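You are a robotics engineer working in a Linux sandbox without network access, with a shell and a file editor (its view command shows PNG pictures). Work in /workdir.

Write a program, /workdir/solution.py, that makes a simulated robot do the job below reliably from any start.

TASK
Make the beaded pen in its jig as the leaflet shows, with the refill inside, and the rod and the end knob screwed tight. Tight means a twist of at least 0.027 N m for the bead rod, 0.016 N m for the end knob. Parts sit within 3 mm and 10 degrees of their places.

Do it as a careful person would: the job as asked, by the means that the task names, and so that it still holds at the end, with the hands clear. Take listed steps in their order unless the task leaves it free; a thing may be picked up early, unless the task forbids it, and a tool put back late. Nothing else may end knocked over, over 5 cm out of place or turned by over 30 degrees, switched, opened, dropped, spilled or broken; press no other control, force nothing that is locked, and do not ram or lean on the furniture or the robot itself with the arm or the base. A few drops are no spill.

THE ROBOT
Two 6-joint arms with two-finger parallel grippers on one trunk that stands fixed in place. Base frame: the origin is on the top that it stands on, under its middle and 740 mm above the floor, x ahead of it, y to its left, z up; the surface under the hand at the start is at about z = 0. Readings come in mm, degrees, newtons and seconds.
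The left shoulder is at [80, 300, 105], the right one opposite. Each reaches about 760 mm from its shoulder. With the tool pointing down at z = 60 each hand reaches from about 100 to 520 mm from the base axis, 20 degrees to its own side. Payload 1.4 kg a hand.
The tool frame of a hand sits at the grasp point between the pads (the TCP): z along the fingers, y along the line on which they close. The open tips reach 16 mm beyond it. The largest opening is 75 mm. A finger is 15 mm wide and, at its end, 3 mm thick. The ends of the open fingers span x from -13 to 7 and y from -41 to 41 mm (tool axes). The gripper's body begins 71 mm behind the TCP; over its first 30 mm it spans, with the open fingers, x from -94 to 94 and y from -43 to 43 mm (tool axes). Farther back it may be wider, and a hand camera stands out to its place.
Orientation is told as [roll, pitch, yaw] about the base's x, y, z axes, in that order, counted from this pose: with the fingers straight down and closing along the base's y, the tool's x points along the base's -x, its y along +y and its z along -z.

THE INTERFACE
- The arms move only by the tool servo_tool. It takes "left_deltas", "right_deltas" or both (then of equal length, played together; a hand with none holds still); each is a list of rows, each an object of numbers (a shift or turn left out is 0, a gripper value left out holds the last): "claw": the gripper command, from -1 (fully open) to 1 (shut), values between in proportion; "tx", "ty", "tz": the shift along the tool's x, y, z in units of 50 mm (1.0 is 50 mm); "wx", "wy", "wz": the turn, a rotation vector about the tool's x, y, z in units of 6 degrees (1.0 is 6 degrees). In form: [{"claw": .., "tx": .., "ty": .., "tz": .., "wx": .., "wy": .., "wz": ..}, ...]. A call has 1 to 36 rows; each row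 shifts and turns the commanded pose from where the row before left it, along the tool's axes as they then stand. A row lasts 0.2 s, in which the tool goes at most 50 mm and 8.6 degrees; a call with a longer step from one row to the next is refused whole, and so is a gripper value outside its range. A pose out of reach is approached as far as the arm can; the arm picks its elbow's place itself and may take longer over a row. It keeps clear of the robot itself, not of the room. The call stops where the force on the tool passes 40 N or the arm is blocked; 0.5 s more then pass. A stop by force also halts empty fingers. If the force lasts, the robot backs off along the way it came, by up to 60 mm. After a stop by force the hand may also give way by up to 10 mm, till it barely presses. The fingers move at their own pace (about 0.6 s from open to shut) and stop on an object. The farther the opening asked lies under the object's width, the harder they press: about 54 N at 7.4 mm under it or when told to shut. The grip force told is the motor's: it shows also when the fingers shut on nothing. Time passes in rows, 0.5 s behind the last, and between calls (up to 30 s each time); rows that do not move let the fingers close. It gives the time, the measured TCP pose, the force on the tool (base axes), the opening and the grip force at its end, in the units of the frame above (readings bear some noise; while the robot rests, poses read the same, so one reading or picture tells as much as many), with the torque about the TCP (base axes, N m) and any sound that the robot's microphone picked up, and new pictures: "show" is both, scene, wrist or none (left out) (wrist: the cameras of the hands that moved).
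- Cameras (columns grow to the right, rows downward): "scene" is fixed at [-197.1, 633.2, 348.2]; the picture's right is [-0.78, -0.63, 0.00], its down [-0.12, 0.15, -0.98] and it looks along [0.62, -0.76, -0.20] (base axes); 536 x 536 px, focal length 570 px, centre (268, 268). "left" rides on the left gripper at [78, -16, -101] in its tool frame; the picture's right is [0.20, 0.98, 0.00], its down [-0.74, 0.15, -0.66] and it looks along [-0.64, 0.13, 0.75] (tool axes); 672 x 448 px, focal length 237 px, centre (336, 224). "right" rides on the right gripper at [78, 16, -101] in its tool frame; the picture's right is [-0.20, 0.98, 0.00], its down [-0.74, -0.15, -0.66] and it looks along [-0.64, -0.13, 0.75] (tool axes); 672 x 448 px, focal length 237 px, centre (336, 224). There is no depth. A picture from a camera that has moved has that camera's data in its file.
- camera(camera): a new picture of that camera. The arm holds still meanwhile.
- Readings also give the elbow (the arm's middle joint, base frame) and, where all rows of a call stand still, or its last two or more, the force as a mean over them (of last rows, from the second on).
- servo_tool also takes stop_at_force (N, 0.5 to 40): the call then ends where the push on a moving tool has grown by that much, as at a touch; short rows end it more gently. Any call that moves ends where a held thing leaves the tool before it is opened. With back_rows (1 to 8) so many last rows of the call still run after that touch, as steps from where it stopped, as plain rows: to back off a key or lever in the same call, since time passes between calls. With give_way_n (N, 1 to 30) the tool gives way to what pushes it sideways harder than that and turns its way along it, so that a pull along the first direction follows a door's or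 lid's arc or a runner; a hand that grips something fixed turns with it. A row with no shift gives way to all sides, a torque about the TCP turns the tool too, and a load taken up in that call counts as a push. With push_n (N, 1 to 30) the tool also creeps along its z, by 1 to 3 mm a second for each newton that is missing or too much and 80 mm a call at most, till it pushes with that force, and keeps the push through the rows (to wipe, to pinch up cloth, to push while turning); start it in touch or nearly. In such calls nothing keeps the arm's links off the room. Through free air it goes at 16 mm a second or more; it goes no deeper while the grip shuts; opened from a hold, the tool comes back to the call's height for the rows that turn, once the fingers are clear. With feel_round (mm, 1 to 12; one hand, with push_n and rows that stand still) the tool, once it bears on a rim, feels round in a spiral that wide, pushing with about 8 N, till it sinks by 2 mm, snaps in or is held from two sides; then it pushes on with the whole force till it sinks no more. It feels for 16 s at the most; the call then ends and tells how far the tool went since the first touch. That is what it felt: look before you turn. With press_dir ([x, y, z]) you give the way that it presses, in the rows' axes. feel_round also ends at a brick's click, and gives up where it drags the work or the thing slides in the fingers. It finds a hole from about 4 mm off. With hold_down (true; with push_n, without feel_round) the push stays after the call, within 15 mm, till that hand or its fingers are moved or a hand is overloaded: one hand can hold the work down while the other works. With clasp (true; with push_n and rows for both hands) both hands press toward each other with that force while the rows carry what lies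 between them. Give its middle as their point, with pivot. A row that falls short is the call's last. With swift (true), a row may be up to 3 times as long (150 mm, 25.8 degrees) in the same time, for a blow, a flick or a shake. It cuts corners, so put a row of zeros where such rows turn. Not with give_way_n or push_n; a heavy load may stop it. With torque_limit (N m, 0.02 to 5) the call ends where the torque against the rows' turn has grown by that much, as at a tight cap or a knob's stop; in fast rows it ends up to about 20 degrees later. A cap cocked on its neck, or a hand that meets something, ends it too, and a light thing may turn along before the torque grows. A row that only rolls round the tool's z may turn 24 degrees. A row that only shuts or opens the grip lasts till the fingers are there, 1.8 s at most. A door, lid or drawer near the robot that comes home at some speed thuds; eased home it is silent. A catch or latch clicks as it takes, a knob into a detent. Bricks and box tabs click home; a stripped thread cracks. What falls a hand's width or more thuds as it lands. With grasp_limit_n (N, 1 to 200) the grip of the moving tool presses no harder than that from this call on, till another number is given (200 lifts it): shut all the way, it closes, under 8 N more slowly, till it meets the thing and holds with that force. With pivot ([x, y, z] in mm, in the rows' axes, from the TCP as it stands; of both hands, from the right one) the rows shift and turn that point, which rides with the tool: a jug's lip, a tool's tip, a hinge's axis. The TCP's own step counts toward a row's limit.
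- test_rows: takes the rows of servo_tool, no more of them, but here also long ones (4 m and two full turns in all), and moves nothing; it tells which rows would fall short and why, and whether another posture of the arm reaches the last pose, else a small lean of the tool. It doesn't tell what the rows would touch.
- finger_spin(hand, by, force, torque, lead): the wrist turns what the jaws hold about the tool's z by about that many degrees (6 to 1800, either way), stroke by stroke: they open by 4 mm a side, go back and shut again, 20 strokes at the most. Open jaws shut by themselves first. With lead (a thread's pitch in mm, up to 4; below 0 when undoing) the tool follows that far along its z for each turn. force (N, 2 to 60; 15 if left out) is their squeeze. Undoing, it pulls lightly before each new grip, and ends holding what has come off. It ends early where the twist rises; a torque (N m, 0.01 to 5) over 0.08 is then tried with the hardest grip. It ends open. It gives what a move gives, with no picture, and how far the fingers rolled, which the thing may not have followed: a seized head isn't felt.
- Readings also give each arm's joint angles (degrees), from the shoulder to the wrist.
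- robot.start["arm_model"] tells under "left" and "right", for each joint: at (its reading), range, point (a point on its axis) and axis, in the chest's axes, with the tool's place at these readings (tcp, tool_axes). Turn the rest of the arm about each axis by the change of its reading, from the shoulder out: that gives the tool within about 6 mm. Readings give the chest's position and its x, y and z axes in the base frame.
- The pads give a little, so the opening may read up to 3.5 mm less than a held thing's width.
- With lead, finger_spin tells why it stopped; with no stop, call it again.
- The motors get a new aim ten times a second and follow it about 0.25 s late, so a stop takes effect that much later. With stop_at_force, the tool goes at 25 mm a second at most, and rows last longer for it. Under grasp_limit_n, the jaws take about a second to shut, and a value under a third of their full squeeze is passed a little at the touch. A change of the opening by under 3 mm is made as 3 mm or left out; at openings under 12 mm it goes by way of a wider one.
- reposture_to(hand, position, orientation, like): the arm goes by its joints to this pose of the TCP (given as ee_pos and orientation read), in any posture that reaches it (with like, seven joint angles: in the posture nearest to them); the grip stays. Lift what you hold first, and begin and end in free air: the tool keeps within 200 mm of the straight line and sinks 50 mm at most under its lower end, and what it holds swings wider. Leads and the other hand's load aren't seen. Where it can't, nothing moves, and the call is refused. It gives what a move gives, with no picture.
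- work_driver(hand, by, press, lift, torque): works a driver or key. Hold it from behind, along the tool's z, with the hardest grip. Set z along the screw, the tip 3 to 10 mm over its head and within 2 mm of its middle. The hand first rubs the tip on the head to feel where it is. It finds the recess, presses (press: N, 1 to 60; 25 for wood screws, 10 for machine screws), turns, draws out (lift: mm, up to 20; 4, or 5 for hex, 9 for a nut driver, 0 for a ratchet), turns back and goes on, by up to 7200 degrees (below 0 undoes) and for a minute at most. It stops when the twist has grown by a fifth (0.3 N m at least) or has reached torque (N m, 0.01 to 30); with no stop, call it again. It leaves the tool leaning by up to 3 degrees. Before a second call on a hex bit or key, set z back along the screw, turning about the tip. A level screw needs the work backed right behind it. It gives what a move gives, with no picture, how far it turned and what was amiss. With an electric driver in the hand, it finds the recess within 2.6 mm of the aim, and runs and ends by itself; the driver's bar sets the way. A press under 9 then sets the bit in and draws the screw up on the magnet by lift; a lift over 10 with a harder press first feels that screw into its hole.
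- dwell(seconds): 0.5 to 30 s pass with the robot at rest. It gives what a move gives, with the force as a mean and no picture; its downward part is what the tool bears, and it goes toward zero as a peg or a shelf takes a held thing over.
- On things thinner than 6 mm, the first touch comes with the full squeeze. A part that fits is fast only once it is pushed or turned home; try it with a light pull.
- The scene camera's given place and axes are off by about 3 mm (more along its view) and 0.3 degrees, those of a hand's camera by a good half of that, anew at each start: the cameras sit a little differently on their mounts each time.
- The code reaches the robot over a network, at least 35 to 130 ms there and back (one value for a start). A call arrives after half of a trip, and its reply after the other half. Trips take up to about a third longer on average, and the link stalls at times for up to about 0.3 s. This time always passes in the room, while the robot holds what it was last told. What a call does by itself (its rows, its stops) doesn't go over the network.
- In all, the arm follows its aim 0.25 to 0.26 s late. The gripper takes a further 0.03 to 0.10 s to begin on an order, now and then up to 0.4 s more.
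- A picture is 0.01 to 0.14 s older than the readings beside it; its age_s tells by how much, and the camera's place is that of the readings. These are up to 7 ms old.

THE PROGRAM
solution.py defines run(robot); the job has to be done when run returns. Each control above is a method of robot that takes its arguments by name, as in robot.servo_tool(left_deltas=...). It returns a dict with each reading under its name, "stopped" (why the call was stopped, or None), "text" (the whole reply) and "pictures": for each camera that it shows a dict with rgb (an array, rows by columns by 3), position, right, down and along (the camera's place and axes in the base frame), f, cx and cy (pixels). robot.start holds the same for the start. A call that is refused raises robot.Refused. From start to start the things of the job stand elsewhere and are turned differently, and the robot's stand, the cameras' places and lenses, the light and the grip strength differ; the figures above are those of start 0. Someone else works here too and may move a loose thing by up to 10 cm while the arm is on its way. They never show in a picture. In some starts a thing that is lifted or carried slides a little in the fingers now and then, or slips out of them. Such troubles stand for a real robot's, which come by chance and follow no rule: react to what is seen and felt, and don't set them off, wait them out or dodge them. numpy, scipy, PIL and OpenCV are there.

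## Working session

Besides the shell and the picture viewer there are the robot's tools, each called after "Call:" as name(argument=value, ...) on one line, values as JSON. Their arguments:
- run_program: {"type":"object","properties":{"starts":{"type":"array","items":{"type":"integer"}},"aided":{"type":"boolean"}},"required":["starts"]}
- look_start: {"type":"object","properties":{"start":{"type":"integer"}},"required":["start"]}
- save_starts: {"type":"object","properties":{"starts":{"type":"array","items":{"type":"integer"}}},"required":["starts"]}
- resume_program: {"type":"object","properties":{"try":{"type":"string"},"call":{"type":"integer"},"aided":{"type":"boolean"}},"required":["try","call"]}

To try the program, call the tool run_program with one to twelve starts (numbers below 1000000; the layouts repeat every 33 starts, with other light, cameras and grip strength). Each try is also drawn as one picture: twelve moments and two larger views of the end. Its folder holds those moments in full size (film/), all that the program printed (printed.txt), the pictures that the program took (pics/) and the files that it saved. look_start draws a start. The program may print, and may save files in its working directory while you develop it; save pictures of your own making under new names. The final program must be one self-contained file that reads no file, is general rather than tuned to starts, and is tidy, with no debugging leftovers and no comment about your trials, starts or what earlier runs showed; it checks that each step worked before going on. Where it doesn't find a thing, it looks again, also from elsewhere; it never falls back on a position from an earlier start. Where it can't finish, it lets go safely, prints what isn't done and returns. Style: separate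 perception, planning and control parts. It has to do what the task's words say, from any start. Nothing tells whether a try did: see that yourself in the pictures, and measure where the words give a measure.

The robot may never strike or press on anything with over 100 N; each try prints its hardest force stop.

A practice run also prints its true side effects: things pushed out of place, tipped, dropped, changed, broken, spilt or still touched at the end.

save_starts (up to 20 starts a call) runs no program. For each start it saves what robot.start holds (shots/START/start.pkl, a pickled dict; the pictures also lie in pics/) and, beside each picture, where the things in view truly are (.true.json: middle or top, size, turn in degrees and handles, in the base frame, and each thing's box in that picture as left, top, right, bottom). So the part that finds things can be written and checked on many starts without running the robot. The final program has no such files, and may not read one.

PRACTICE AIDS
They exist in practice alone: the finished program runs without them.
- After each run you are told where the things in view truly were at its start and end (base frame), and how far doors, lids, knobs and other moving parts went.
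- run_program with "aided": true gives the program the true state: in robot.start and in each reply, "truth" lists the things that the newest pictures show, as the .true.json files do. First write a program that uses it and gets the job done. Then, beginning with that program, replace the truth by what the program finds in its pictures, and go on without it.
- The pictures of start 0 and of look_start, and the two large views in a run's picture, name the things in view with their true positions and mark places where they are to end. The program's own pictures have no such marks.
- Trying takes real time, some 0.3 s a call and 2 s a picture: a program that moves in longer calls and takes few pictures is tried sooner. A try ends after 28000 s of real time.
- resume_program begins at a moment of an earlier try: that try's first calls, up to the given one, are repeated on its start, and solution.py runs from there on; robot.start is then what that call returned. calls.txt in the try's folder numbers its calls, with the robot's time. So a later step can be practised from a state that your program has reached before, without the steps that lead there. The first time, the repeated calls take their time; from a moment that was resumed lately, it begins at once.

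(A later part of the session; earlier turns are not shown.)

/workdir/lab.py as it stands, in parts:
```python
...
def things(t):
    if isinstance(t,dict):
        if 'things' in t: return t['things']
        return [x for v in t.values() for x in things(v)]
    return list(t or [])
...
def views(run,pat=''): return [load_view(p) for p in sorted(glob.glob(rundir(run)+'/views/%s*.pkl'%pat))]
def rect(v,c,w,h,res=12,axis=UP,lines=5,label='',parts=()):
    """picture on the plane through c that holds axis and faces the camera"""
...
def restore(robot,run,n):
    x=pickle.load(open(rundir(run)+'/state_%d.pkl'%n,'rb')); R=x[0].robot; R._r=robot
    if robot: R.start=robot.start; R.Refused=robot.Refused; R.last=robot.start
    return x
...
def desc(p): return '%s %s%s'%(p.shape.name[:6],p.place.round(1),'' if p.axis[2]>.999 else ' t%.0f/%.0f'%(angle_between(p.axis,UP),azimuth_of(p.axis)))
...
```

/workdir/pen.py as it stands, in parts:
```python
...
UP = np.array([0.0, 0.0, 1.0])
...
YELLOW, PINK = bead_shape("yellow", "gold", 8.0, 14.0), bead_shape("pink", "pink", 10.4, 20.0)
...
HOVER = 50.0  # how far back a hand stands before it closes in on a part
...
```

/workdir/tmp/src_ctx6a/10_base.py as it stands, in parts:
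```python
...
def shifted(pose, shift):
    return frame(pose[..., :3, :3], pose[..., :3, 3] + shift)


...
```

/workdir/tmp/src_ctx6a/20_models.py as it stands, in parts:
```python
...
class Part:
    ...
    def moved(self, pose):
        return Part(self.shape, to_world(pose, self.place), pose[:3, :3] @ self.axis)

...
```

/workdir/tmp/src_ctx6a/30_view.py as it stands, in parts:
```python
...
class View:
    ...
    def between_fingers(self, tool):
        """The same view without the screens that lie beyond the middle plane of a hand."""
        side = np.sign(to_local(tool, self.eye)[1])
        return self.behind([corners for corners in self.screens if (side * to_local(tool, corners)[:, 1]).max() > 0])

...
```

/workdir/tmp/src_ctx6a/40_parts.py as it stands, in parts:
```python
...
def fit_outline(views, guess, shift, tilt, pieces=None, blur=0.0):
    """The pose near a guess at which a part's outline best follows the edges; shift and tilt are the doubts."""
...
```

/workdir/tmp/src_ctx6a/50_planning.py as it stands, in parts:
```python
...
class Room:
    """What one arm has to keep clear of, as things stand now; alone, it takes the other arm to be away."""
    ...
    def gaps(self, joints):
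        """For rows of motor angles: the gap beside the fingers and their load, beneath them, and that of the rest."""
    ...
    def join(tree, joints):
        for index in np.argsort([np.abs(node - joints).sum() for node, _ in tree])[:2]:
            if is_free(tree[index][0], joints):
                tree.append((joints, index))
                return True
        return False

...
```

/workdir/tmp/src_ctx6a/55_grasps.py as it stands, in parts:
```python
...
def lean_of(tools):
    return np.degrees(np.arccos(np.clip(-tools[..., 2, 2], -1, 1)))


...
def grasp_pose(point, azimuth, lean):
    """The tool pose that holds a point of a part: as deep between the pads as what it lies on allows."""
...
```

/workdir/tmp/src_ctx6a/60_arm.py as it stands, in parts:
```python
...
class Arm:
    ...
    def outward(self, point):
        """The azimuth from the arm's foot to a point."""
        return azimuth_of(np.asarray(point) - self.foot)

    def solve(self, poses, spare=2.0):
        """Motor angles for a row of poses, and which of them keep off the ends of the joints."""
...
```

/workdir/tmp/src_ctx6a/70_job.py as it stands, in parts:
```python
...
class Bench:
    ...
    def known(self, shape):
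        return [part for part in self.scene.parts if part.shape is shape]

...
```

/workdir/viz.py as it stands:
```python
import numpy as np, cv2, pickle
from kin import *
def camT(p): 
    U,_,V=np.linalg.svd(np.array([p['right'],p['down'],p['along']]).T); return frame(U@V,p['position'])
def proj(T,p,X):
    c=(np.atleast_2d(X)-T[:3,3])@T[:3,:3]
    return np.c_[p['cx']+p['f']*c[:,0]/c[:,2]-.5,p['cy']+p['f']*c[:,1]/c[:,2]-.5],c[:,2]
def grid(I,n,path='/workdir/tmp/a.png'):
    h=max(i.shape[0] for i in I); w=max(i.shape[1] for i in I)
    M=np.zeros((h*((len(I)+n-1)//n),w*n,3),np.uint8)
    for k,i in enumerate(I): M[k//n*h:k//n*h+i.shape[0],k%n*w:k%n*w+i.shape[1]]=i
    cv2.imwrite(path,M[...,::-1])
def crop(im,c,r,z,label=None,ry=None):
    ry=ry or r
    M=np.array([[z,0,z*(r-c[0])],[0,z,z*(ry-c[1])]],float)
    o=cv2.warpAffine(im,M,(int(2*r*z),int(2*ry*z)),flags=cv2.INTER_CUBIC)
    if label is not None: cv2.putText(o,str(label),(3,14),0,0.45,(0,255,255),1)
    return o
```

```bash
cd /workdir && cat src/40_parts.py
```

```text
# ======================================================================================
# Perception: the parts
# ======================================================================================

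EDGE_STEP = 0.5  # pixels between the samples across an outline
PLAIN = 0.3  # the least support for an outline that is really there


def outline(view, part, piece):
    """Points along the outline of a piece in a view, with their pixels and outward directions."""
    points = to_world(part.pose, piece.points)
    pixels = view.project(points)
    hull = cv2.convexHull(pixels.astype(np.float32), returnPoints=False)[:, 0]
    hull = np.r_[hull, hull[0]]
    run = np.r_[0, np.cumsum(np.linalg.norm(np.diff(pixels[hull], axis=0), axis=1))]
    marks = np.linspace(0, run[-1], int(np.clip(run[-1] / 1.2, 24, 160)), endpoint=False)
    points = np.column_stack([np.interp(marks, run, column) for column in points[hull].T])
    pixels = view.project(points)
    along = np.roll(pixels, -1, 0) - np.roll(pixels, 1, 0)
    normals = unit(along[:, ::-1] * [1, -1] + 1e-9)
    normals *= np.sign(((pixels - pixels.mean(0)) * normals).sum())
    lengthwise = unit(view.project(points + part.axis) - pixels + 1e-9)
    keep = (view.depth(points) > 20) & (np.abs((lengthwise * normals).sum(1)) <= piece.ends + 1e-6)
    return points[keep], pixels[keep], normals[keep]


def edge_evidence(view, part, piece, reach):
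    """For points of an outline: how they move with the part and with blur, and how like its edge each offset looks."""
    points, pixels, normals = outline(view, part, piece)
    offsets = np.arange(-reach - 3, reach + 4) * EDGE_STEP
    places = pixels[:, None] + offsets[:, None] * normals[:, None]
    visible = view.open_at(places)
    keep = visible[:, reach + 3]
    if not keep.any():
        return np.zeros((0, 6)), np.zeros((0, 2 * reach + 1))
    points, pixels, normals, places, visible = (a[keep] for a in (points, pixels, normals, places, visible))
    beside = (normals[:, ::-1] * [1, -1])[:, None] * (1.5 if piece.ends < 0.3 else 0.7)
    colours = np.mean([view.sample(places + side * beside) for side in (-1, 0, 1)], 0)
    change = colours[:, 4:-2] - colours[:, 2:-4]
    size = np.linalg.norm(change - 0.55 * change.mean(-1, keepdims=True), axis=-1)
    size *= 150 / (colours[:, 3:-3].mean(-1) + 40)
    strength = size ** 2 / (size ** 2 + 16) * (0.5 + 0.5 * size / (size + 25))
    strength *= size / (maximum_filter1d(size, 7, axis=1) + 1e-6)
    if piece.colour:
        unlike = colour_distances(view, colours)[..., COLOUR_NAMES == piece.colour].min(-1)
        strength *= 0.25 + 0.75 * np.clip((unlike[:, 6:] - unlike[:, :-6]) / 0.2, 0, 1)
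    moves = [np.broadcast_to(v, points.shape) for v in np.eye(3)]
    moves += [np.radians(np.cross(v, points - part.place)) for v in part.pose[:3, :2].T]
    slopes = np.column_stack([((view.project(points + 0.1 * move) - pixels) * normals).sum(1) for move in moves])
    return np.column_stack([slopes / 0.1, np.ones(len(slopes))]) / EDGE_STEP, np.where(visible[:, 3:-3], strength, 0.15)


def edge_strength(views, part):
    """How much the edges near a part's outline look like its own."""
    strengths = [edge_evidence(view, part, piece, 5)[1].max(1) for view in views for piece in part.shape.pieces]
    return np.concatenate(strengths + [np.zeros(20)]).mean()


def nudged(part, change):
    return Part(part.shape, part.place + change[:3], turn(part.pose[:3, :2] @ change[3:5]) @ part.axis)


@dataclass
class Fit:
    """A part as its outline shows it: how well the edges agree (0 to 1), and over how many points."""
    part: Part
    support: float = 0.0
    points: int = 0
    bore: float = 1.0
    change: np.ndarray = None
    information: np.ndarray = None


def fit_outline(views, guess, shift, tilt, pieces=None, blur=0.0):
    """The pose near a guess at which a part's outline best follows the edges; shift and tilt are the doubts."""
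    spread = np.r_[np.broadcast_to(shift, 3), tilt, tilt, blur] + 1e-3
    random = np.random.default_rng(0)
    fit, total = Fit(guess), np.zeros(6)
    for width in (1.0, 0.35, 0.1):
        reach = int(min(6 + width * 10 * (spread[:3].max() + np.radians(tilt) * guess.shape.height), 70))
        evidence = [edge_evidence(view, fit.part, piece, reach)
                    for view in views for piece in pieces or guess.shape.pieces]
        slopes, strength = (np.vstack(column) for column in zip(*evidence))
        if len(slopes) < 8:
            return Fit(guess)
        rows, offsets = np.arange(len(slopes))[:, None], np.arange(-reach, reach + 1)
        change = np.zeros(6)
        for scale in (1.3, 0.4, 0.12):
            trials = change + np.vstack([np.zeros(6), random.normal(0, scale * width * spread, (700, 6))])
            columns = np.clip(np.round(slopes @ trials.T), -reach, reach).astype(int) + reach
            scores = strength[rows, columns].sum(0) - 0.6 * (((total + trials) / spread) ** 2).sum(1)
            change = trials[scores.argmax()]
        for _ in range(6):
            weights = strength ** 4 * np.exp(-0.5 * ((offsets - (slopes @ change)[:, None]) / 1.6) ** 2) + 1e-9
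            found = weights @ offsets / weights.sum(1)
            trust = 0.5 * np.minimum(weights.max(1) ** 0.5, 0.5)
            information = slopes.T * trust @ slopes + np.diag(spread ** -2)
            change = np.linalg.solve(information, slopes.T @ (trust * found) - total / spread ** 2)
        columns = np.clip(np.round(slopes @ change), -reach, reach).astype(int) + reach
        total = total + change
        fit = Fit(nudged(guess, total), strength[rows[:, 0], columns].mean(), len(slopes))
        fit.change, fit.information = total[:5], np.linalg.inv(np.linalg.inv(information)[:5, :5])
    return fit


def measure(views, guess, shift, tilt, pieces=None):
    """A part as all the views show it, or None. Each view is fitted alone, so that they need not quite agree."""
    fits = [fit_outline([view], guess, shift, tilt, pieces, blur=0.25) for view in views]
    if min(fit.support for fit in fits) < PLAIN or min(fit.points for fit in fits) < 8:
        return None
    prior = np.diag((np.r_[np.broadcast_to(shift, 3), tilt, tilt] + 1e-3) ** -2)
    information = sum(fit.information for fit in fits) - (len(fits) - 1) * prior
    return nudged(guess, np.linalg.solve(information, sum(fit.information @ fit.change for fit in fits)))


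def directions(count, lowest=0.0):
    """Directions spread evenly over the part of a sphere above some height."""
    z = 1 - (np.arange(count) / count) * (1 - lowest)
    angles = 2.39996 * np.arange(count)
    return np.column_stack([np.sqrt(1 - z * z) * np.cos(angles), np.sqrt(1 - z * z) * np.sin(angles), z])


BORE_AXES = directions(900)
BORE_RINGS = np.array([axes_along(axis) for axis in BORE_AXES]) @ ring_of_balls(1, 0, 0)[:, :3].T


def find_bore(views, bead):
    """The direction of a bead's bore, from the dark mouth at its ends, and how plainly that shows."""
    rings, half = np.swapaxes(BORE_RINGS, 1, 2), bead.shape.height / 2
    scores, weights = np.zeros(len(BORE_AXES)), np.full(len(BORE_AXES), 0.15)
    for view in views:
        facing = BORE_AXES @ unit(view.eye - bead.place)
        ends = BORE_AXES[:, None] * np.sign(facing)[:, None, None]
        inner, outer = (view.project(bead.place + ends * height + rings * radius)
                        for height, radius in ((half, MOUTH - 1.2), (half - 0.7, MOUTH + 1.2)))
        dark, light = (np.log(view.sample(pixels).sum(-1).clip(0) + 30) for pixels in (inner, outer))
        weight = np.clip(2 * np.abs(facing) - 0.7, 0, 1) * view.open_at(outer).all(1)
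        scores += weight * np.sort(np.clip(light - dark, -0.3, 0.3), 1)[:, :6].mean(1)
        weights += weight
    scores /= weights
    best = scores.argmax()
    nearness = BORE_AXES @ BORE_AXES[best]
    shares = np.maximum(scores - 0.7 * scores[best], 1e-9) * (np.abs(nearness) > 0.95) * np.sign(nearness)
    return unit(shares @ BORE_AXES), scores[best]


def find_leaflet(views):
    """The pose of the leaflet's stand: the middle of its front edge, with x pointing behind it."""
    across = np.linspace(-200, 200, 21)
    face = [[0.52 * z, y, z] for z in (6, 16, 40, 90) for y in across]
    table = [[x, y, 0] for x in (-5, -14, -30) for y in across]
    table += [[x, side * y, 0] for x in (0, 8, 16) for y in (222, 240, 260) for side in (-1, 1)]
    points, signs = np.array(face + table), np.r_[-np.ones(len(face)), np.ones(len(table))]
    maps = [np.float32((colour_names(view, cv2.blur(view.rgb, (3, 3))) == "table") - 0.5) for view in views]
    best = np.array([190.0, 0.0, 0.0])
    for runs in ((np.arange(-150, 181, 15), np.arange(-360, 361, 40), np.arange(-28, 29, 4)),
                 (np.arange(-15, 16, 3), np.arange(-60, 61, 10), np.arange(-4, 4.1, 1)),
                 (np.arange(-3, 4, 1), np.arange(-12, 13, 4), np.arange(-1, 1.1, 0.5))):
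        trials = best + grid_of(*runs)
        poses = frame(turn(trials[:, 2:] * UP), trials * [1, 1, 0])
        places = points @ np.swapaxes(poses[:, :3, :3], 1, 2) + poses[:, None, :3, 3]
        scores = 0
        for view, table_map in zip(views, maps):
            pixels = view.project(places)
            values = view.sample(pixels, table_map, cv2.INTER_NEAREST) * view.open_at(pixels) * signs
            scores += np.minimum(values, 2 * values).sum(1)
        best = trials[scores.argmax()]
    return poses[scores.argmax()]


def colour_shares(views, places, names=("gold", "teal", "purple", "pink", "grey")):
    """For each of some colours, the share of the views that show it at each of some places."""
    votes, seen = 0, 0
    for view in views:
        pixels = view.project(places)
        weight = view.open_at(pixels) * np.minimum(250 / np.linalg.norm(places - view.eye, axis=-1), 1.3) ** 3
        colours = colour_names(view, view.sample(pixels, cv2.GaussianBlur(view.rgb, (0, 0), 0.7)))
        votes, seen = votes + weight * (colours == np.array(names)[:, None, None]), seen + weight
    return zip(names, votes / (seen + 0.1))


def spots_within(low, high, step, rise):
    """A grid of places a little above the table and the boards."""
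    spots = np.stack(np.meshgrid(*(np.arange(a, b, step) for a, b in zip(low, high)), indexing="ij"), -1)
    return np.concatenate([spots, surface_under(spots)[..., None] + rise], -1)


def peaks(spots, shares, least, apart):
    """The places at which the shares rise above some value, the highest first."""
    places, shares = [], shares.copy()
    while shares.max() > least and len(places) < 15:
        distances = np.linalg.norm(spots - spots.reshape(-1, 3)[shares.argmax()], axis=-1)
        places.append(np.average(spots[distances < 7], 0, shares[distances < 7] ** 3))
        shares[distances < apart] = 0
    return places


def find_things(views, low, high):
    """The colour and rough place of each loose thing that the views agree on, within some bounds."""
    pegs = np.pad(PEGS, ((0, 0), (0, 1)), constant_values=PEG_TOP + 3.5)
    pegs = pegs[((PEGS > low) & (PEGS < high)).all(1)]
    things = [(name, peg) for name, shares in colour_shares(views, pegs[:, None] + ring_of_balls(4, 0, 0)[:, :3])
              for peg in pegs[shares.mean(1) > 0.6]] if len(pegs) else []
    views = [view.behind(view.screens + [peg + ALL_ROUND * [6, 6, 4] for _, peg in things]) for view in views]
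    spots = spots_within(low, high, 2.0, 4.0)
    for name, shares in colour_shares(views, spots):
        places = peaks(spots, cv2.GaussianBlur(shares, (0, 0), 1.5), 0.8 if name == "grey" else 0.4,
                       17 if name == "pink" else 11)
        things += [(name, place) for place in places]
    return things


LOOSE_SHAPES = [TEAL, PURPLE, PINK, YELLOW, KNOB, SPACER, OTHER]


def resting(shape, place, axis, level=None):
    """A part above a place, with its lowest point on some level or on what lies beneath it."""
    level = surface_under(place) if level is None else level
    return Part(shape, np.r_[place[:2], level - (shape.points @ axes_along(axis)[2]).min()], axis)


def best_views(views, place, count):
    """The nearest of the views that show a place."""
    views = [view for view in views if view.sees(place + ALL_ROUND * 5).mean() > 0.8]
    return sorted(views, key=lambda view: np.linalg.norm(view.eye - place))[:count]


def recognise(views, colour, place, doubt=3.0):
    """The part of some colour, and its pose, that best explains the outline near a place."""
    views = [view.up_to(place, PEG_BODIES) for view in best_views(views, place, 4)]
    if not views:
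        return None
    peg = PEGS[np.linalg.norm(PEGS - place[:2], axis=1).argmin()]
    shapes = [shape for shape in LOOSE_SHAPES if shape.colour == colour]
    fits = [fit_outline(views, resting(shape, place, UP), [doubt, doubt, 0.7], 0) for shape in shapes]
    if np.linalg.norm(peg - place[:2]) < 12:
        fits += [fit_outline(views, resting(shape, peg, UP, PEG_TOP), 0.7, 0) for shape in shapes]
    best = max(fits, key=lambda fit: fit.support)
    if best.part.shape in (SPACER, KNOB):
        flat = [heading(azimuth) for azimuth in range(0, 360, 45)]
        guesses = [resting(SPACER, best.part.place, axis) for axis in directions(13)[2:]]
        guesses += [resting(KNOB, best.part.place, axis) for axis in flat + [-UP]]
        tilted = max((fit_outline(views, guess, [1.5, 1.5, 0.7], 12) for guess in guesses), key=lambda fit: fit.support)
        if tilted.support > best.support + 0.04 and angle_between(tilted.part.axis, UP) > 20:
            best = tilted
    else:
        for _ in range(2):
            axis, best.bore = find_bore(views, best.part)
            axis = UP if angle_between(axis, UP) < 12 else axis
            level = None if best.part.place[2] < PEG_TOP + 4 else PEG_TOP
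            bore, best = best.bore, fit_outline(views, resting(best.part.shape, best.part.place, axis, level), 1.0, 0)
            best.bore = bore
        inside = views[0].sample(views[0].project(best.part.place + 5 * ALL_ROUND))
        if best.part.shape is YELLOW and np.median(chroma(inside) - views[0].tint, 0)[0] > 0.18:
            best.part.shape = OTHER
    return best


def shows_itself(views, part, parts):
    """Whether a part's colour shows at its place, apart from where other parts stand in front of it."""
    bodies = [body for other in parts if other is not part for body in other.bodies()]
    views = [view.up_to(part.place, bodies) for view in views]
    (_, shares), = colour_shares(views, to_world(part.pose, ring_of_balls(4, 0, 0)[None, :, :3]), [part.shape.colour])
    return shares.mean() > 0.2


def find_parts(views, low, high):
    """The loose beads, spacers and knobs that the views show within some bounds."""
    fits = [recognise(views, colour, place) for colour, place in find_things(views, low, high)] if views else []
    parts = []
    for fit in sorted((fit for fit in fits if fit and fit.support > PLAIN), key=lambda fit: -fit.support):
        if all(np.linalg.norm(fit.part.place - part.place) > 8 for part in parts):
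            parts.append(fit.part)
    return [part for part in parts if part.shape is OTHER or shows_itself(views, part, parts)]


def find_stick(views, shape, low, high):
    """The rod or the refill, as a list of one or none: it lies or stands where the colour of its head shows."""
    if not views:
        return []
    radius, middle = shape.pieces[0].profile[0][0], shape.pieces[0].points[:, 2].mean()
    spots = spots_within(low, high, 1.5, radius)
    (_, shares), = colour_shares(views, spots, [shape.colour])
    heads = peaks(spots, cv2.GaussianBlur(shares, (0, 0), 1.0), 0.15, 12)
    holder = Part(shape, np.r_[ROD_STAND if shape is ROD else SLEEVE, BOARD_TOP])
    fits = [fit_outline(best_views(views, holder.at(middle), 4) or views, holder, [1.0, 1.0, 0.3], 1)]
    for head in heads:
        near = best_views(views, head, 4) or views
        guesses = [Part(shape, head - middle * heading(azimuth), heading(azimuth)) for azimuth in range(0, 360, 4)]
        guesses = sorted(guesses, key=lambda guess: -edge_strength(near, guess))[:6]
        fits += [fit_outline(near, guess, [2.5, 2.5, 1.5], 3) for guess in guesses + [resting(shape, head, UP)]]
    best = max(fits, key=lambda fit: fit.support * (fit.points > 100))
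    return [best.part] if best.support > PLAIN else []
```

```bash
cd /workdir && cat tmp/g4.py; ls runs/033_start20/views | tail -30 | tr '\n' ' '; for s in 20 24 6 12 2 15 25; do echo "== $s"; grep -h "Trying\|survey\|SEARCH\|RELAY\|PUT_DOWN\|screws" runs/033_start$s/printed.txt | cut -c1-150 | head -12; done
```

```text
import sys; sys.path.insert(0,'/workdir')
from lab import *
from viz import grid,crop
run=sys.argv[1]; c=np.array(eval(sys.argv[2]),float); I=[]
for n in sys.argv[3:]:
    v=views(run,'%03d'%int(n))[0]; p=v.project(c); I.append(crop(v.rgb.astype(np.uint8),p,60,3.5,'%s %s'%(n,v.side)))
    print(n,' | '.join('%s %s t%d'%(t['name'][:6],(np.array(t['centre'])-v.O).astype(int),t['tilt']) for t in things(v.truth) if np.linalg.norm(np.array(t['centre'])-v.O-c)<110))
grid(I,3)
501_l.pkl 505_l.pkl 506_r.pkl 511_l.pkl 512_r.pkl 516_l.pkl 517_r.pkl 520_l.pkl 526_r.pkl 528_r.pkl 531_l.pkl 533_l.pkl 537_l.pkl 545_l.pkl 549_l.pkl 550_r.pkl 555_l.pkl 556_r.pkl 560_l.pkl 561_r.pkl 564_l.pkl 570_r.pkl 572_r.pkl 575_l.pkl 577_l.pkl 581_l.pkl 587_l.pkl 591_l.pkl 592_r.pkl 596_l.pkl == 20
screws left [7, 5, 7, 8, 8, 3, 5] mounts 6 [0.06 0.16 0.08]
screws right [9, 4, 8, 7, 6, 2, 3] mounts 6 [0.13 0.1  0.14]
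survey [] extra []
Trying again, as the end knob does not show in the fingers.
Trying again, as the end knob does not show in the fingers.
Trying again, as the end knob does not show in the fingers.
[475] PUT_DOWN
Trying again, as the end knob does not show in the fingers.
Trying again, as the end knob does not show in the fingers.
Trying again, as the end knob does not show in the fingers.
[517] PUT_DOWN
Trying again, as the end knob does not show in the fingers.
== 24
screws left [9, 4, 8, 8, 4, 1, 6] mounts 4 [0.15 0.2  0.12]
screws right [8, 3, 7, 7, 5, 1, 3] mounts 8 [0.39 0.41 0.45]
survey [] extra []
Trying again, as the spacer bead does not show in the fingers.
Trying again, as the yellow bead is not where it was.
[345] SEARCH
Trying again, as the end knob keeps slipping from the fingers.
== 6
screws left [8, 4, 7, 9, 8, 3, 6] mounts 7 [0.11 0.23 0.15]
screws right [6, 2, 7, 6, 6, 2, 3] mounts 4 [0.05 0.12 0.07]
survey [] extra []
== 12
screws left [5, 3, 7, 5, 8, 3, 3] mounts 5 [0.08 0.04 0.05]
screws right [8, 4, 5, 8, 6, 2, 4] mounts 4 [0.09 0.03 0.14]
survey [] extra []
== 2
screws left [8, 6, 7, 6, 9, 4, 6] mounts 8 [0.11 0.11 0.09]
screws right [6, 1, 4, 7, 7, 2, 4] mounts 8 [0.1  0.12 0.09]
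survey [] extra []
== 15
screws left [7, 3, 8, 6, 10, 3, 7] mounts 7 [0.26 0.14 0.22]
screws right [9, 2, 7, 5, 6, 2, 3] mounts 5 [0.08 0.19 0.12]
survey [] extra []
Trying again, as the spacer bead cannot go on the pen as it is held.
[374] PUT_DOWN
Trying again, as the end knob keeps slipping from the fingers.
Trying again, as the end knob keeps slipping from the fingers.
== 25
screws left [8, 2, 7, 7, 4, 0, 4] mounts 6 [0.03 0.11 0.1 ]
screws right [9, 4, 5, 8, 5, 2, 6] mounts 5 [1.1  0.85 2.56]
survey [] extra []
Trying again, as the right arm was stopped on its way.
[413] SEARCH
Trying again, as the end knob keeps slipping from the fingers.
```

```bash
cd /workdir && cat > tmp/h1.py <<'E'
import sys; sys.path.insert(0,'/workdir')
from lab import *
from viz import grid,crop
# held load in pairs of views: h1.py RUN N_holder N_watcher ...
run=sys.argv[1]; I=[]; ns=[int(n) for n in sys.argv[2:]]
for a,b in zip(ns[::2],ns[1::2]):
    va,vb=views(run,'%03d'%a)[0],views(run,'%03d'%b)[0]
    load=va.load.moved(va.tool); print(a,desc(load),'inhand',va.load.place,va.load.axis,'lean %.0f'%lean_of(va.tool),[(t['name'],np.array(t['centre'])-va.O,t['tilt']) for t in things(va.truth) if t['name']==load.shape.name])
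    for v in (va,vb):
        w=v.between_fingers(va.tool); f=fit_outline([w],load,1.5,2.5,None,0.25); print('   ',v.side,'support %.2f n %d'%(f.support,f.points))
        I.append(rect(w,load.place,20,20,res=9,parts=[load],label='%d %s'%(v.n,v.side)))
grid(I,4)
E
python3 tmp/h1.py 033_start20 463 464 505 506 511 512 549 550; cat src/30_view.py | sed -n 1,135p
```

```text
463 end kn [ -0.8   1.7 191.8] inhand [ 2.35 -0.03 11.71] [-0.95  0.   -0.3 ] lean 72 [('end knob', array([  0.,   1., 191.]), 3)]
    left support 0.00 n 0
    right support 0.72 n 61
505 end kn [ -0.5  -1.  190.9] inhand [ 4.52  0.08 11.79] [-0.97  0.03 -0.24] lean 75 [('end knob', array([  0.,  -1., 191.]), 4)]
    left support 0.00 n 0
    right support 0.72 n 64
511 end kn [  0.3  -0.2 191.7] inhand [ 4.52  0.08 11.79] [-0.97  0.03 -0.24] lean 76 [('end knob', array([  1.,  -1., 192.]), 4)]
    left support 0.00 n 0
    right support 0.75 n 61
549 end kn [ -2.7  -0.9 189.3] inhand [ 2.32 -0.07 11.67] [-0.97  0.03 -0.26] lean 74 [('end knob', array([ -2.,  -1., 189.]), 6)]
    left support 0.00 n 0
    right support 0.66 n 61
# ======================================================================================
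# Perception: pictures and the calibration of the arms
# ======================================================================================

class View:
    """One picture with the pose of its camera in the world."""

    def __init__(self, picture, pose, tint=(0, 0)):
        self.rgb = picture["rgb"].astype(np.float32)
        self.tint = tint
        self.focal = picture["f"]
        self.middle = np.array([picture["cx"] - 0.5, picture["cy"] - 0.5])
        self.pose = pose
        self.hidden, self.screens = np.zeros(self.rgb.shape[:2], np.uint8), []
        self.joints = self.slack = self.tool = None
        self.screws = 0

    @property
    def eye(self):
        return self.pose[:3, 3]

    def behind(self, screens):
        """The same view with other convex bodies hiding parts of it."""
        view = copy.copy(self)
        view.hidden, view.screens = np.zeros_like(self.hidden), []
        for corners in screens:
            view.hide(corners)
        return view

    def up_to(self, place, bodies):
        """The same view with those bodies as further screens that stand between the camera and a place."""
        sight = unit((place - self.eye)[:2])
        return self.behind(self.screens + [body for body in bodies if -70 < (body.mean(0) - place)[:2] @ sight < -4])

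    def between_fingers(self, tool):
        """The same view without the screens that lie beyond the middle plane of a hand."""
        side = np.sign(to_local(tool, self.eye)[1])
        return self.behind([corners for corners in self.screens if (side * to_local(tool, corners)[:, 1]).max() > 0])

    def project(self, points):
        local = to_local(self.pose, points)
        return self.middle + self.focal * local[..., :2] / np.maximum(local[..., 2:], 1e-3)

    def depth(self, points):
        return to_local(self.pose, points)[..., 2]

    def ray(self, pixels):
        flat = (np.asarray(pixels, float) - self.middle) / self.focal
        return unit(np.concatenate([flat, np.ones_like(flat[..., :1])], -1) @ self.pose[:3, :3].T)

    def on_level(self, pixel, height):
        ray = self.ray(pixel)
        return self.eye + ray * (height - self.eye[2]) / min(ray[2], -1e-3)

    def sample(self, pixels, image=None, method=cv2.INTER_CUBIC):
        pixels = np.clip(pixels, -10, 2000).astype(np.float32)
        grid = pixels.reshape(-1, pixels.shape[-2], 2)
        values = cv2.remap(self.rgb if image is None else image, grid, None, method, borderMode=cv2.BORDER_REPLICATE)
        return values.reshape(pixels.shape[:-1] + values.shape[2:])

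    def open_at(self, pixels, border=2):
        """Which pixels lie in the picture and are not behind a hand."""
        height, width = self.hidden.shape
        inside = ((pixels >= border) & (pixels <= np.array([width, height]) - 1 - border)).all(-1)
        index = np.clip(np.round(pixels), 0, [width - 1, height - 1]).astype(int)
        return inside & (self.hidden[index[..., 1], index[..., 0]] == 0)

    def sees(self, points, border=2):
        return self.open_at(self.project(points), border) & (self.depth(points) > 20)

    def hide(self, corners, margin=2):
        """Marks the picture of a convex body as hidden."""
        self.screens.append(corners)
        if self.depth(corners).min() > 5:
            hull = cv2.convexHull(np.round(np.clip(self.project(corners), -5000, 5000)).astype(np.int32))
            cv2.fillConvexPoly(self.hidden, hull, 1)
            cv2.polylines(self.hidden, [hull], True, 1, 2 * margin - 1)


COLOURS = {  # redness and yellowness, counted from those of the table
    "table": [(0, 0)], "wood": [(-0.06, 0.36)], "grey": [(-0.24, 0.03)], "teal": [(-1.0, 0.03)],
    "gold": [(-0.06, 1.07), (0.0, 0.8), (0.25, 1.05), (0.35, 0.75)], "purple": [(0.12, -0.6)],
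    "pink": [(0.3, -0.23)], "blue": [(-0.6, -0.6)]}
COLOUR_NAMES = np.array([name for name, shades in COLOURS.items() for _ in shades])
COLOUR_SHADES = np.array([shade for shades in COLOURS.values() for shade in shades], np.float32)


def chroma(rgb):
    """Redness and yellowness, as logarithms that do not depend on brightness."""
    return -np.diff(np.log(np.maximum(rgb, 0) + 8), axis=-1)


def table_tint(picture):
    """The chroma of the table, which fills most of the first picture above the fingers."""
    shades = chroma(cv2.GaussianBlur(picture["rgb"].astype(np.float32), (0, 0), 1.0))[:170].reshape(-1, 2)
    return np.median(shades[(shades[:, 0] > 0.15) & (shades[:, 1] < 0.2)], 0)


def colour_distances(view, rgb):
    return np.linalg.norm((chroma(rgb) - view.tint)[..., None, :] - COLOUR_SHADES, axis=-1)


def colour_names(view, rgb):
    return COLOUR_NAMES[colour_distances(view, rgb).argmin(-1)]


def wood_map(view):
    """From 1 on the boards to -1 on the table, and 0 behind the hand."""
    redness, yellowness = np.moveaxis(chroma(cv2.GaussianBlur(view.rgb, (0, 0), 1.0)) - view.tint, -1, 0)
    wood = np.clip((yellowness - 0.15) / 0.1, -1, 1)
    table = (np.abs(yellowness) < 0.15) & (np.abs(redness) < 0.15)
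    return (np.where((wood > 0) | table, wood, -0.3) * (view.hidden == 0)).astype(np.float32)


ON_BOARDS = np.vstack([board_rim(-5, BOARD_TOP, 8), board_rim(-18, BOARD_TOP, 4)])
BESIDE_BOARDS = np.vstack([board_rim(7, 2, 8), board_rim(20, 0, 4)])


def board_match(view, wood, poses):
    """For some poses of a view's camera, how much the boards would look as they do in its map of wood."""
    points = np.vstack([ON_BOARDS, BESIDE_BOARDS])
    local = (points - poses[:, None, :3, 3]) @ poses[:, :3, :3]
    pixels = view.middle + view.focal * local[..., :2] / np.maximum(local[..., 2:], 1e-3)
    value = view.sample(pixels, wood, cv2.INTER_NEAREST) * view.open_at(pixels)
    on, beside = value[:, :len(ON_BOARDS)], value[:, len(ON_BOARDS):]
    return np.minimum(on, 2 * on).sum(1) + np.minimum(-0.3 * beside, -2 * beside).sum(1)


def find_station(views):
    """The rough pose of the station in the frame in which the views' poses are given."""
    trials = grid_of(np.arange(180, 461, 20), np.arange(-280, 281, 20), np.arange(-18, 19, 6))
    stations = frame(turn(trials[:, 2:] * UP), trials * [1, 1, 0])
    scores = sum(board_match(view, wood_map(view), np.linalg.inv(stations) @ view.pose) for view in views)
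    return stations[np.argmax(scores - 2 * np.abs(trials[:, 2]))]
```

View /workdir/tmp/a.png

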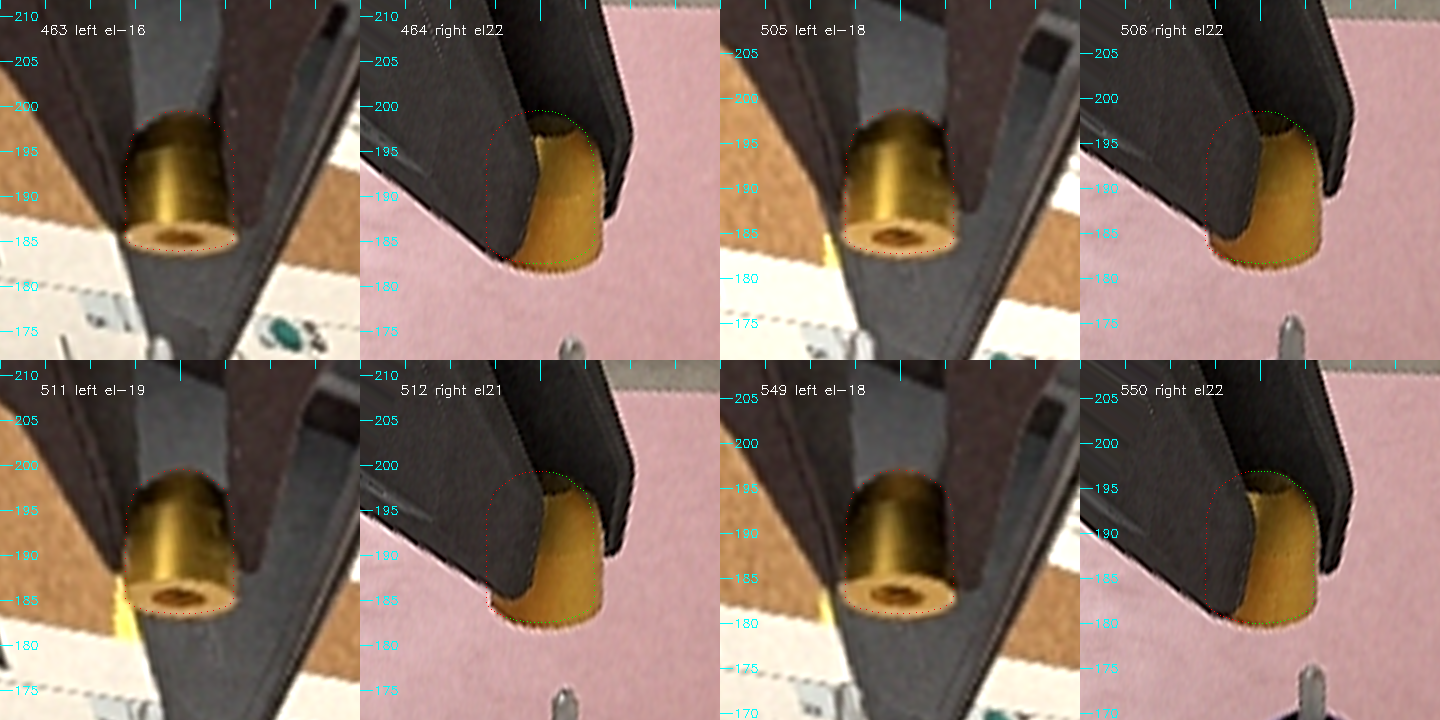

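```bash
cd /workdir && cat tmp/p1.py tmp/p2.py off.py | head -120; cat > tmp/q1.py <<'E'
import sys; sys.path.insert(0,'/workdir')
from lab import *
job=restore(None,'033_start9',253)[0]
part=job.known(PINK)[0]; print([desc(p) for p in job.scene.parts]); print(job.scene.leaflet.corners.round())
for arm in job.arms:
    out=arm.outward(part.place); print(arm.side,arm.foot,out)
    for az in range(-105,106,15):
        row=[]
        for lean in range(-30,46,10):
            t=grasp_pose(part.place,out+az,lean); st=np.array([t,shifted(t,-HOVER*t[:3,2]),shifted(t,40*UP)]); j,r=arm.solve(st)
            if not r.all(): row.append('      --     '); continue
            g=np.array(Room(job.scene,arm,part.shape.width+5,alone=True).gaps(j)).min(1)
            row.append('%4.0f%4.0f%4.0f '%tuple(g))
        print('%4d'%az,'|'.join(row))
E
python3 tmp/q1.py
```

```text
import sys; sys.path.insert(0,'/workdir')
from off import *
for s in map(int,sys.argv[1:]):
    job=offline(s); sc=job.scene; steps=leaflet_steps(); out=[]; t0=time.time()
    for p in sc.parts:
        if p.shape is SPACER and p.axis[2]<.99:
            peg=PEGS[np.linalg.norm(PEGS-p.place[:2],axis=1).argmin()]; t=angle_between(p.axis,UP); p.axis=unit(np.r_[p.place[:2]-peg,0])*np.sin(np.radians(t))+UP*np.cos(np.radians(t))
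    for k,st in enumerate(steps):
        sc.pen=pen_with(steps[:k]); seat=pen_seat(st)
        c=[(plan_pick(sc,job.arms,p,seat),p) for p in sc.parts if p.shape is st.shape]
        if not c: out.append('-'); continue
        g,p=max(c,key=lambda x:x[0].score if x[0] else -99); n=st.shape.name[:4]+('*' if p.axis[2]<.99 else '')
        if g is None:
            r=plan_relay(sc,job.arms,p,seat); out.append('%s RELAY %s'%(n,r and '%s t%.0f'%(r[0].arm.side[0],angle_between(r[1].axis,UP))))
        else:
            h=plan_hold(sc,g.arm,g.load,seat,p); T=presenting(g.load,seat.entry,h.azimuth); a=g.arm
            q0=a.joints; a.joints=a.solve(shifted(T,9*UP))[0][0]; a.load=g.load; a.opening=st.shape.width
            w=plan_watch(sc,a.other,a,seat.end-seat.entry+h.short*UP); e=None
            if w is not None: r=(a.other.calibration.tools(w)[0]@a.other.calibration.mount)[:3,3]-st.top*UP; e='e%.0f/%.0f'%(90-angle_between(r,UP),np.linalg.norm(r))
            a.joints=q0; a.load=None; a.opening=75
            out.append('%s %s%.0f>%.0f s%.0f %s'%(n,a.side[0],lean_of(g.tool),lean_of(T),h.short,e))
        sc.parts.remove(p)
        if st.thread:
            sc.pen=pen_with(steps[:k+1]); a,T=plan_strokes(sc,job.arms,st); out.append('[%s %d l%.0f]'%(a.side[0],3*len(T)-3,lean_of(T[0])))
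    print(s,'%.0fs'%(time.time()-t0),' | '.join(out),flush=True)
"""random lying places for each shape: can it be planned?"""
import sys; sys.path.insert(0,'/workdir')
from off import *
steps=leaflet_steps(); rnd=np.random.default_rng(int(sys.argv[1])); N=int(sys.argv[2]); ks=eval(sys.argv[3])
from collections import Counter
C=Counter()
for i in range(N):
    s=int(rnd.integers(33)); k=int(rnd.choice(ks)); st=steps[k]
    try: job=offline(s)
    except Exception as e: continue
    sc=job.scene; sc.pen=pen_with(steps[:k])
    for q in steps[:k+1]:
        p=next((p for p in sc.parts if p.shape is q.shape),None)
        if p: sc.parts.remove(p)
    sh=st.shape; things=np.vstack([FIXTURES]+[p.balls() for p in sc.things()])
    for _ in range(1000):
        c=np.r_[rnd.normal([0,30],[70,110]),0]
        tilt=90 if sh in(ROD,REFILL) else rnd.choice([0,0,0,90]) if sh is SPACER else rnd.choice([0,90,90,180]) if sh is KNOB else rnd.choice([0,rnd.uniform(25,90)])
        ax=turn(heading(rnd.uniform(0,360))*tilt)@UP
        p=resting(sh,c-(sh.foot+sh.height/2)*ax*[1,1,0],ax,surface_under(c))
        b=p.balls()
        if ball_gaps(b[None],things)[0]>-.3 and (surface_under(b)<=surface_under(c)).all() and sc.leaflet.distance(b[:,:3]).min()>8 and min(np.linalg.norm((c-a.foot)[:2]) for a in job.arms)>60: break
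    sc.parts.append(p); t=time.time(); seat=pen_seat(st)
    g=plan_pick(sc,job.arms,p,seat)
    if g: r='direct'; x='%s lean %.0f hold %.0f'%(g.arm.side[0],lean_of(g.tool),angle_between(g.load.axis,-UP))
    else:
        g=plan_relay(sc,job.arms,p,seat); r='relay' if g else 'NONE'; x='' if not g else 't%.0f'%angle_between(g[1].axis,UP)
        if not g: x='options %s leaflet %.0f'%([len(grasp_options(sc,a,p)) for a in job.arms],sc.leaflet.distance(b[:,:3]).min())
    C[sh.name,r]+=1
    if r!='direct' or len(sys.argv)>4: print(s,desc(p),'mid',c.round(),r,x,'%.1fs'%(time.time()-t),flush=True)
print(sorted(C.items()))
"""offline jobs from saved starts"""
from lab import *
import json
NAMES={'teal bead':TEAL,'purple bead':PURPLE,'pink bead':PINK,'yellow bead':YELLOW,'white bead':OTHER,'orange bead':OTHER,'spacer bead':SPACER,'end knob':KNOB,'bead rod':ROD,'ink refill':REFILL}
class Fake:
    class Refused(Exception): pass
    def __init__(s,st): s.start=st; s.n=0
def truth(s):
    T={}
    for q in (s,s+33,s+66):
      if not os.path.exists(f'/workdir/shots/{q}'): continue
      for c in ['scene','left','right']:
        for o in json.load(open(f'/workdir/shots/{q}/pics/000_{c}.true.json'))['things']:
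            if not any(k[0]==o['name'] and np.linalg.norm(np.subtract(k[1],o['centre']))<4 for k in T): T[(o['name'],tuple(o['centre']))]=o
      break
    return list(T.values())
def offline(s,seed=0):
    rnd=np.random.default_rng(seed+s)
    job=Job(Fake(pickle.load(open(f'/workdir/shots/{s}/start.pkl','rb')))); T=truth(s)
    ref=[o for o in T if o['name']=='bead rod']
    O=np.round((np.array(ref[0]['centre'])*[1,1,0]-[0,200,0])/10)*10 if ref else np.round(np.array([o for o in T if o['name']=='pen barrel'][0]['centre'])*[1,1,0]/10)*10
    job.O=O; job.scene.base=frame(position=-O)
    for a in job.arms:
        a.calibration.placement=frame(position=-O); a.take_in(job.robot.start['pictures'][a.side]); a.joints=a.aim=a.posed(*REST)
    for o in T:
        c=np.array(o['centre'])-O
        if o['name']=='leaflet':
            R=turn([0,0,wrap(o['yaw']+90) if abs(wrap(o['yaw']+90))<40 else wrap(o['yaw']-90) if abs(wrap(o['yaw']-90))<40 else o['yaw']]); job.scene.leaflet=Leaflet(frame(R,c*[1,1,0]-R@[96,0,0]))
        if o['name'] in NAMES:
            sh=NAMES[o['name']]; t=o['tilt'] if o['tilt']>5 else 0
            ax=turn(heading(rnd.uniform(0,360))*t)@UP
            if sh.either_way_up and ax[2]<0: ax=-ax
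            if sh in(ROD,REFILL): p=Part(sh,np.r_[ROD_STAND if sh is ROD else SLEEVE,8.])
            else: p=resting(sh,c,ax,PEG_TOP if c[2]>18.5 else None) if not(sh is SPACER and t) else Part(sh,c,ax)
            job.scene.parts.append(p)
    return job
['purple [-29.9 -92.1   7.4]', 'other  [  -0.  -210.2   24.7]', 'yellow [ 124.1 -211.     7.9]', 'other  [  44.7 -255.2   25.2]', 'end kn [ -3.  233.   14.6]', 'spacer [ -45.  -165.2   19.6]', 'spacer [ -45.4 -196.    11. ]', 'pink b [50.6 39.8 10.2]']
[[  91.  -92.    0.]
 [  91.  -92.    6.]
 [ 224. -111.  265.]
 [ 282. -119.    0.]
 [ 149.  324.    0.]
 [ 149.  324.    6.]
 [ 283.  305.  265.]
 [ 340.  297.    0.]]
left [-280.47  249.24   64.1 ] -32.312610985353125
-105   -7   2 -23 |  -7   3 -21 |  -4   4 -29 |   3   5 -18 |   3   4 -18 |   3   4 -23 |      --     |      --     
 -90  -23   2 -22 | -21   3 -20 | -15   4 -20 | -13   5 -18 | -14  -1 -17 | -12   0  -6 |   1   2 -15 |   3   3 -27 
 -75       --     | -10  -5 -18 |  -7  -4 -19 |  -7  -3 -18 |  -8  -1 -12 |  -8   0 -12 |  -2   2   4 |   0   3   1 
 -60       --     |      --     |  -2  -4  -6 |  -2  -3  -6 |  -2  -1  -6 |  -2   0  -3 |  -2   2   0 |  -2   3  13 
 -45       --     |      --     |      --     |  -3  -3   3 |  -2  -1   3 |  -2  -4   3 |  -2  -5   7 |  -2  -5   4 
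 -30       --     |      --     |      --     |  -3  -3  -3 |  -3  -4   8 |  -3  -4   8 |  -3  -5   9 |  -3  -5   3 
 -15       --     |      --     |      --     |  -2  -3 -15 |  -2  -4   1 |  -2  -4   9 |  -2  -5   9 |  -2  -5   7 
   0       --     |      --     |      --     |  -2  -3 -20 |  -1  -4  -3 |  -1  -4   6 |  -1   3   6 |  -1   3   6 
  15       --     |      --     |      --     |   0   5 -18 |   1   4  -0 |   1   4  -2 |   1   3  -2 |   1   3  -2 
  30       --     |      --     |      --     |   3   5 -17 |   3   4   1 |   3   4  -7 |  -0   3 -13 |  -3   3 -15 
  45       --     |      --     |      --     |   3   5 -20 |   3   4  -3 |   3   4  -3 |  -9   3 -17 | -14   3 -28 
  60       --     |      --     |   3   4 -31 |   3   5 -16 |   3   4 -12 |   3   4 -12 |  -2   3 -17 |  -4   3 -22 
  75       --     |   3   3 -33 |   3   4 -20 |   3   5 -11 |   3   4 -12 |   3   4 -12 |   3   3 -16 |   2   3 -29 
  90    2   2 -27 |   2   3 -16 |   2   4 -16 |   2   5  -2 |   3   4  -2 |   3   4  -2 |  -7   3 -17 | -14   3 -17 
 105   -0   1  -3 |  -1  -1  -1 |  -2  -2  -1 |  -1  -3   9 |  -0  -4  12 |  -0   4  -7 |      --     |      --     
right [-279.67 -350.76   64.1 ] 49.784104442147644
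-105   -2  -6 -46 |      --     |      --     |      --     |      --     |      --     |      --     |      --     
 -90       --     |      --     |      --     |      --     |      --     |      --     |      --     |      --     
 -75       --     |      --     |      --     |      --     |      --     |      --     |      --     |  -1   3   3 
 -60       --     |      --     |      --     |      --     |      --     |   3   4  -4 |   3   3  -7 |  -0   3  -7 
 -45       --     |      --     |      --     |      --     |      --     |   3   4  -6 |  -7   3 -13 |  -7   3 -19 
 -30       --     |      --     |      --     |      --     |      --     |   3   4  -3 |  -6   3 -17 | -13   3 -18 
 -15       --     |      --     |      --     |      --     |      --     |   3   4 -12 |   3   3 -16 |   3   3 -30 
   0       --     |      --     |      --     |      --     |      --     |   3   4 -11 |  -3   3 -17 |  -6   3 -21 
  15       --     |      --     |      --     |      --     |      --     |   1   4  -3 |  -9   3 -17 | -13   3 -17 
  30       --     |      --     |      --     |      --     |      --     |  -2  -4  -6 |  -1  -5 -12 |  -2   3 -12 
  45       --     |      --     |      --     |      --     |      --     |  -2  -4  -1 |  -2  -5  -1 |  -2  -5  -1 
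  60       --     |      --     |      --     |      --     |      --     |  -3  -4  -7 |  -3  -5 -21 |  -3  -5 -20 
  75       --     |      --     |      --     |      --     |      --     |      --     |      --     |  -2  -5 -39 
  90       --     |      --     |      --     |      --     |      --     |      --     |      --     |      --     
 105   -3   2   4 |  -3  -5   3 |      --     |      --     |      --     |      --     |      --     |      --     
```

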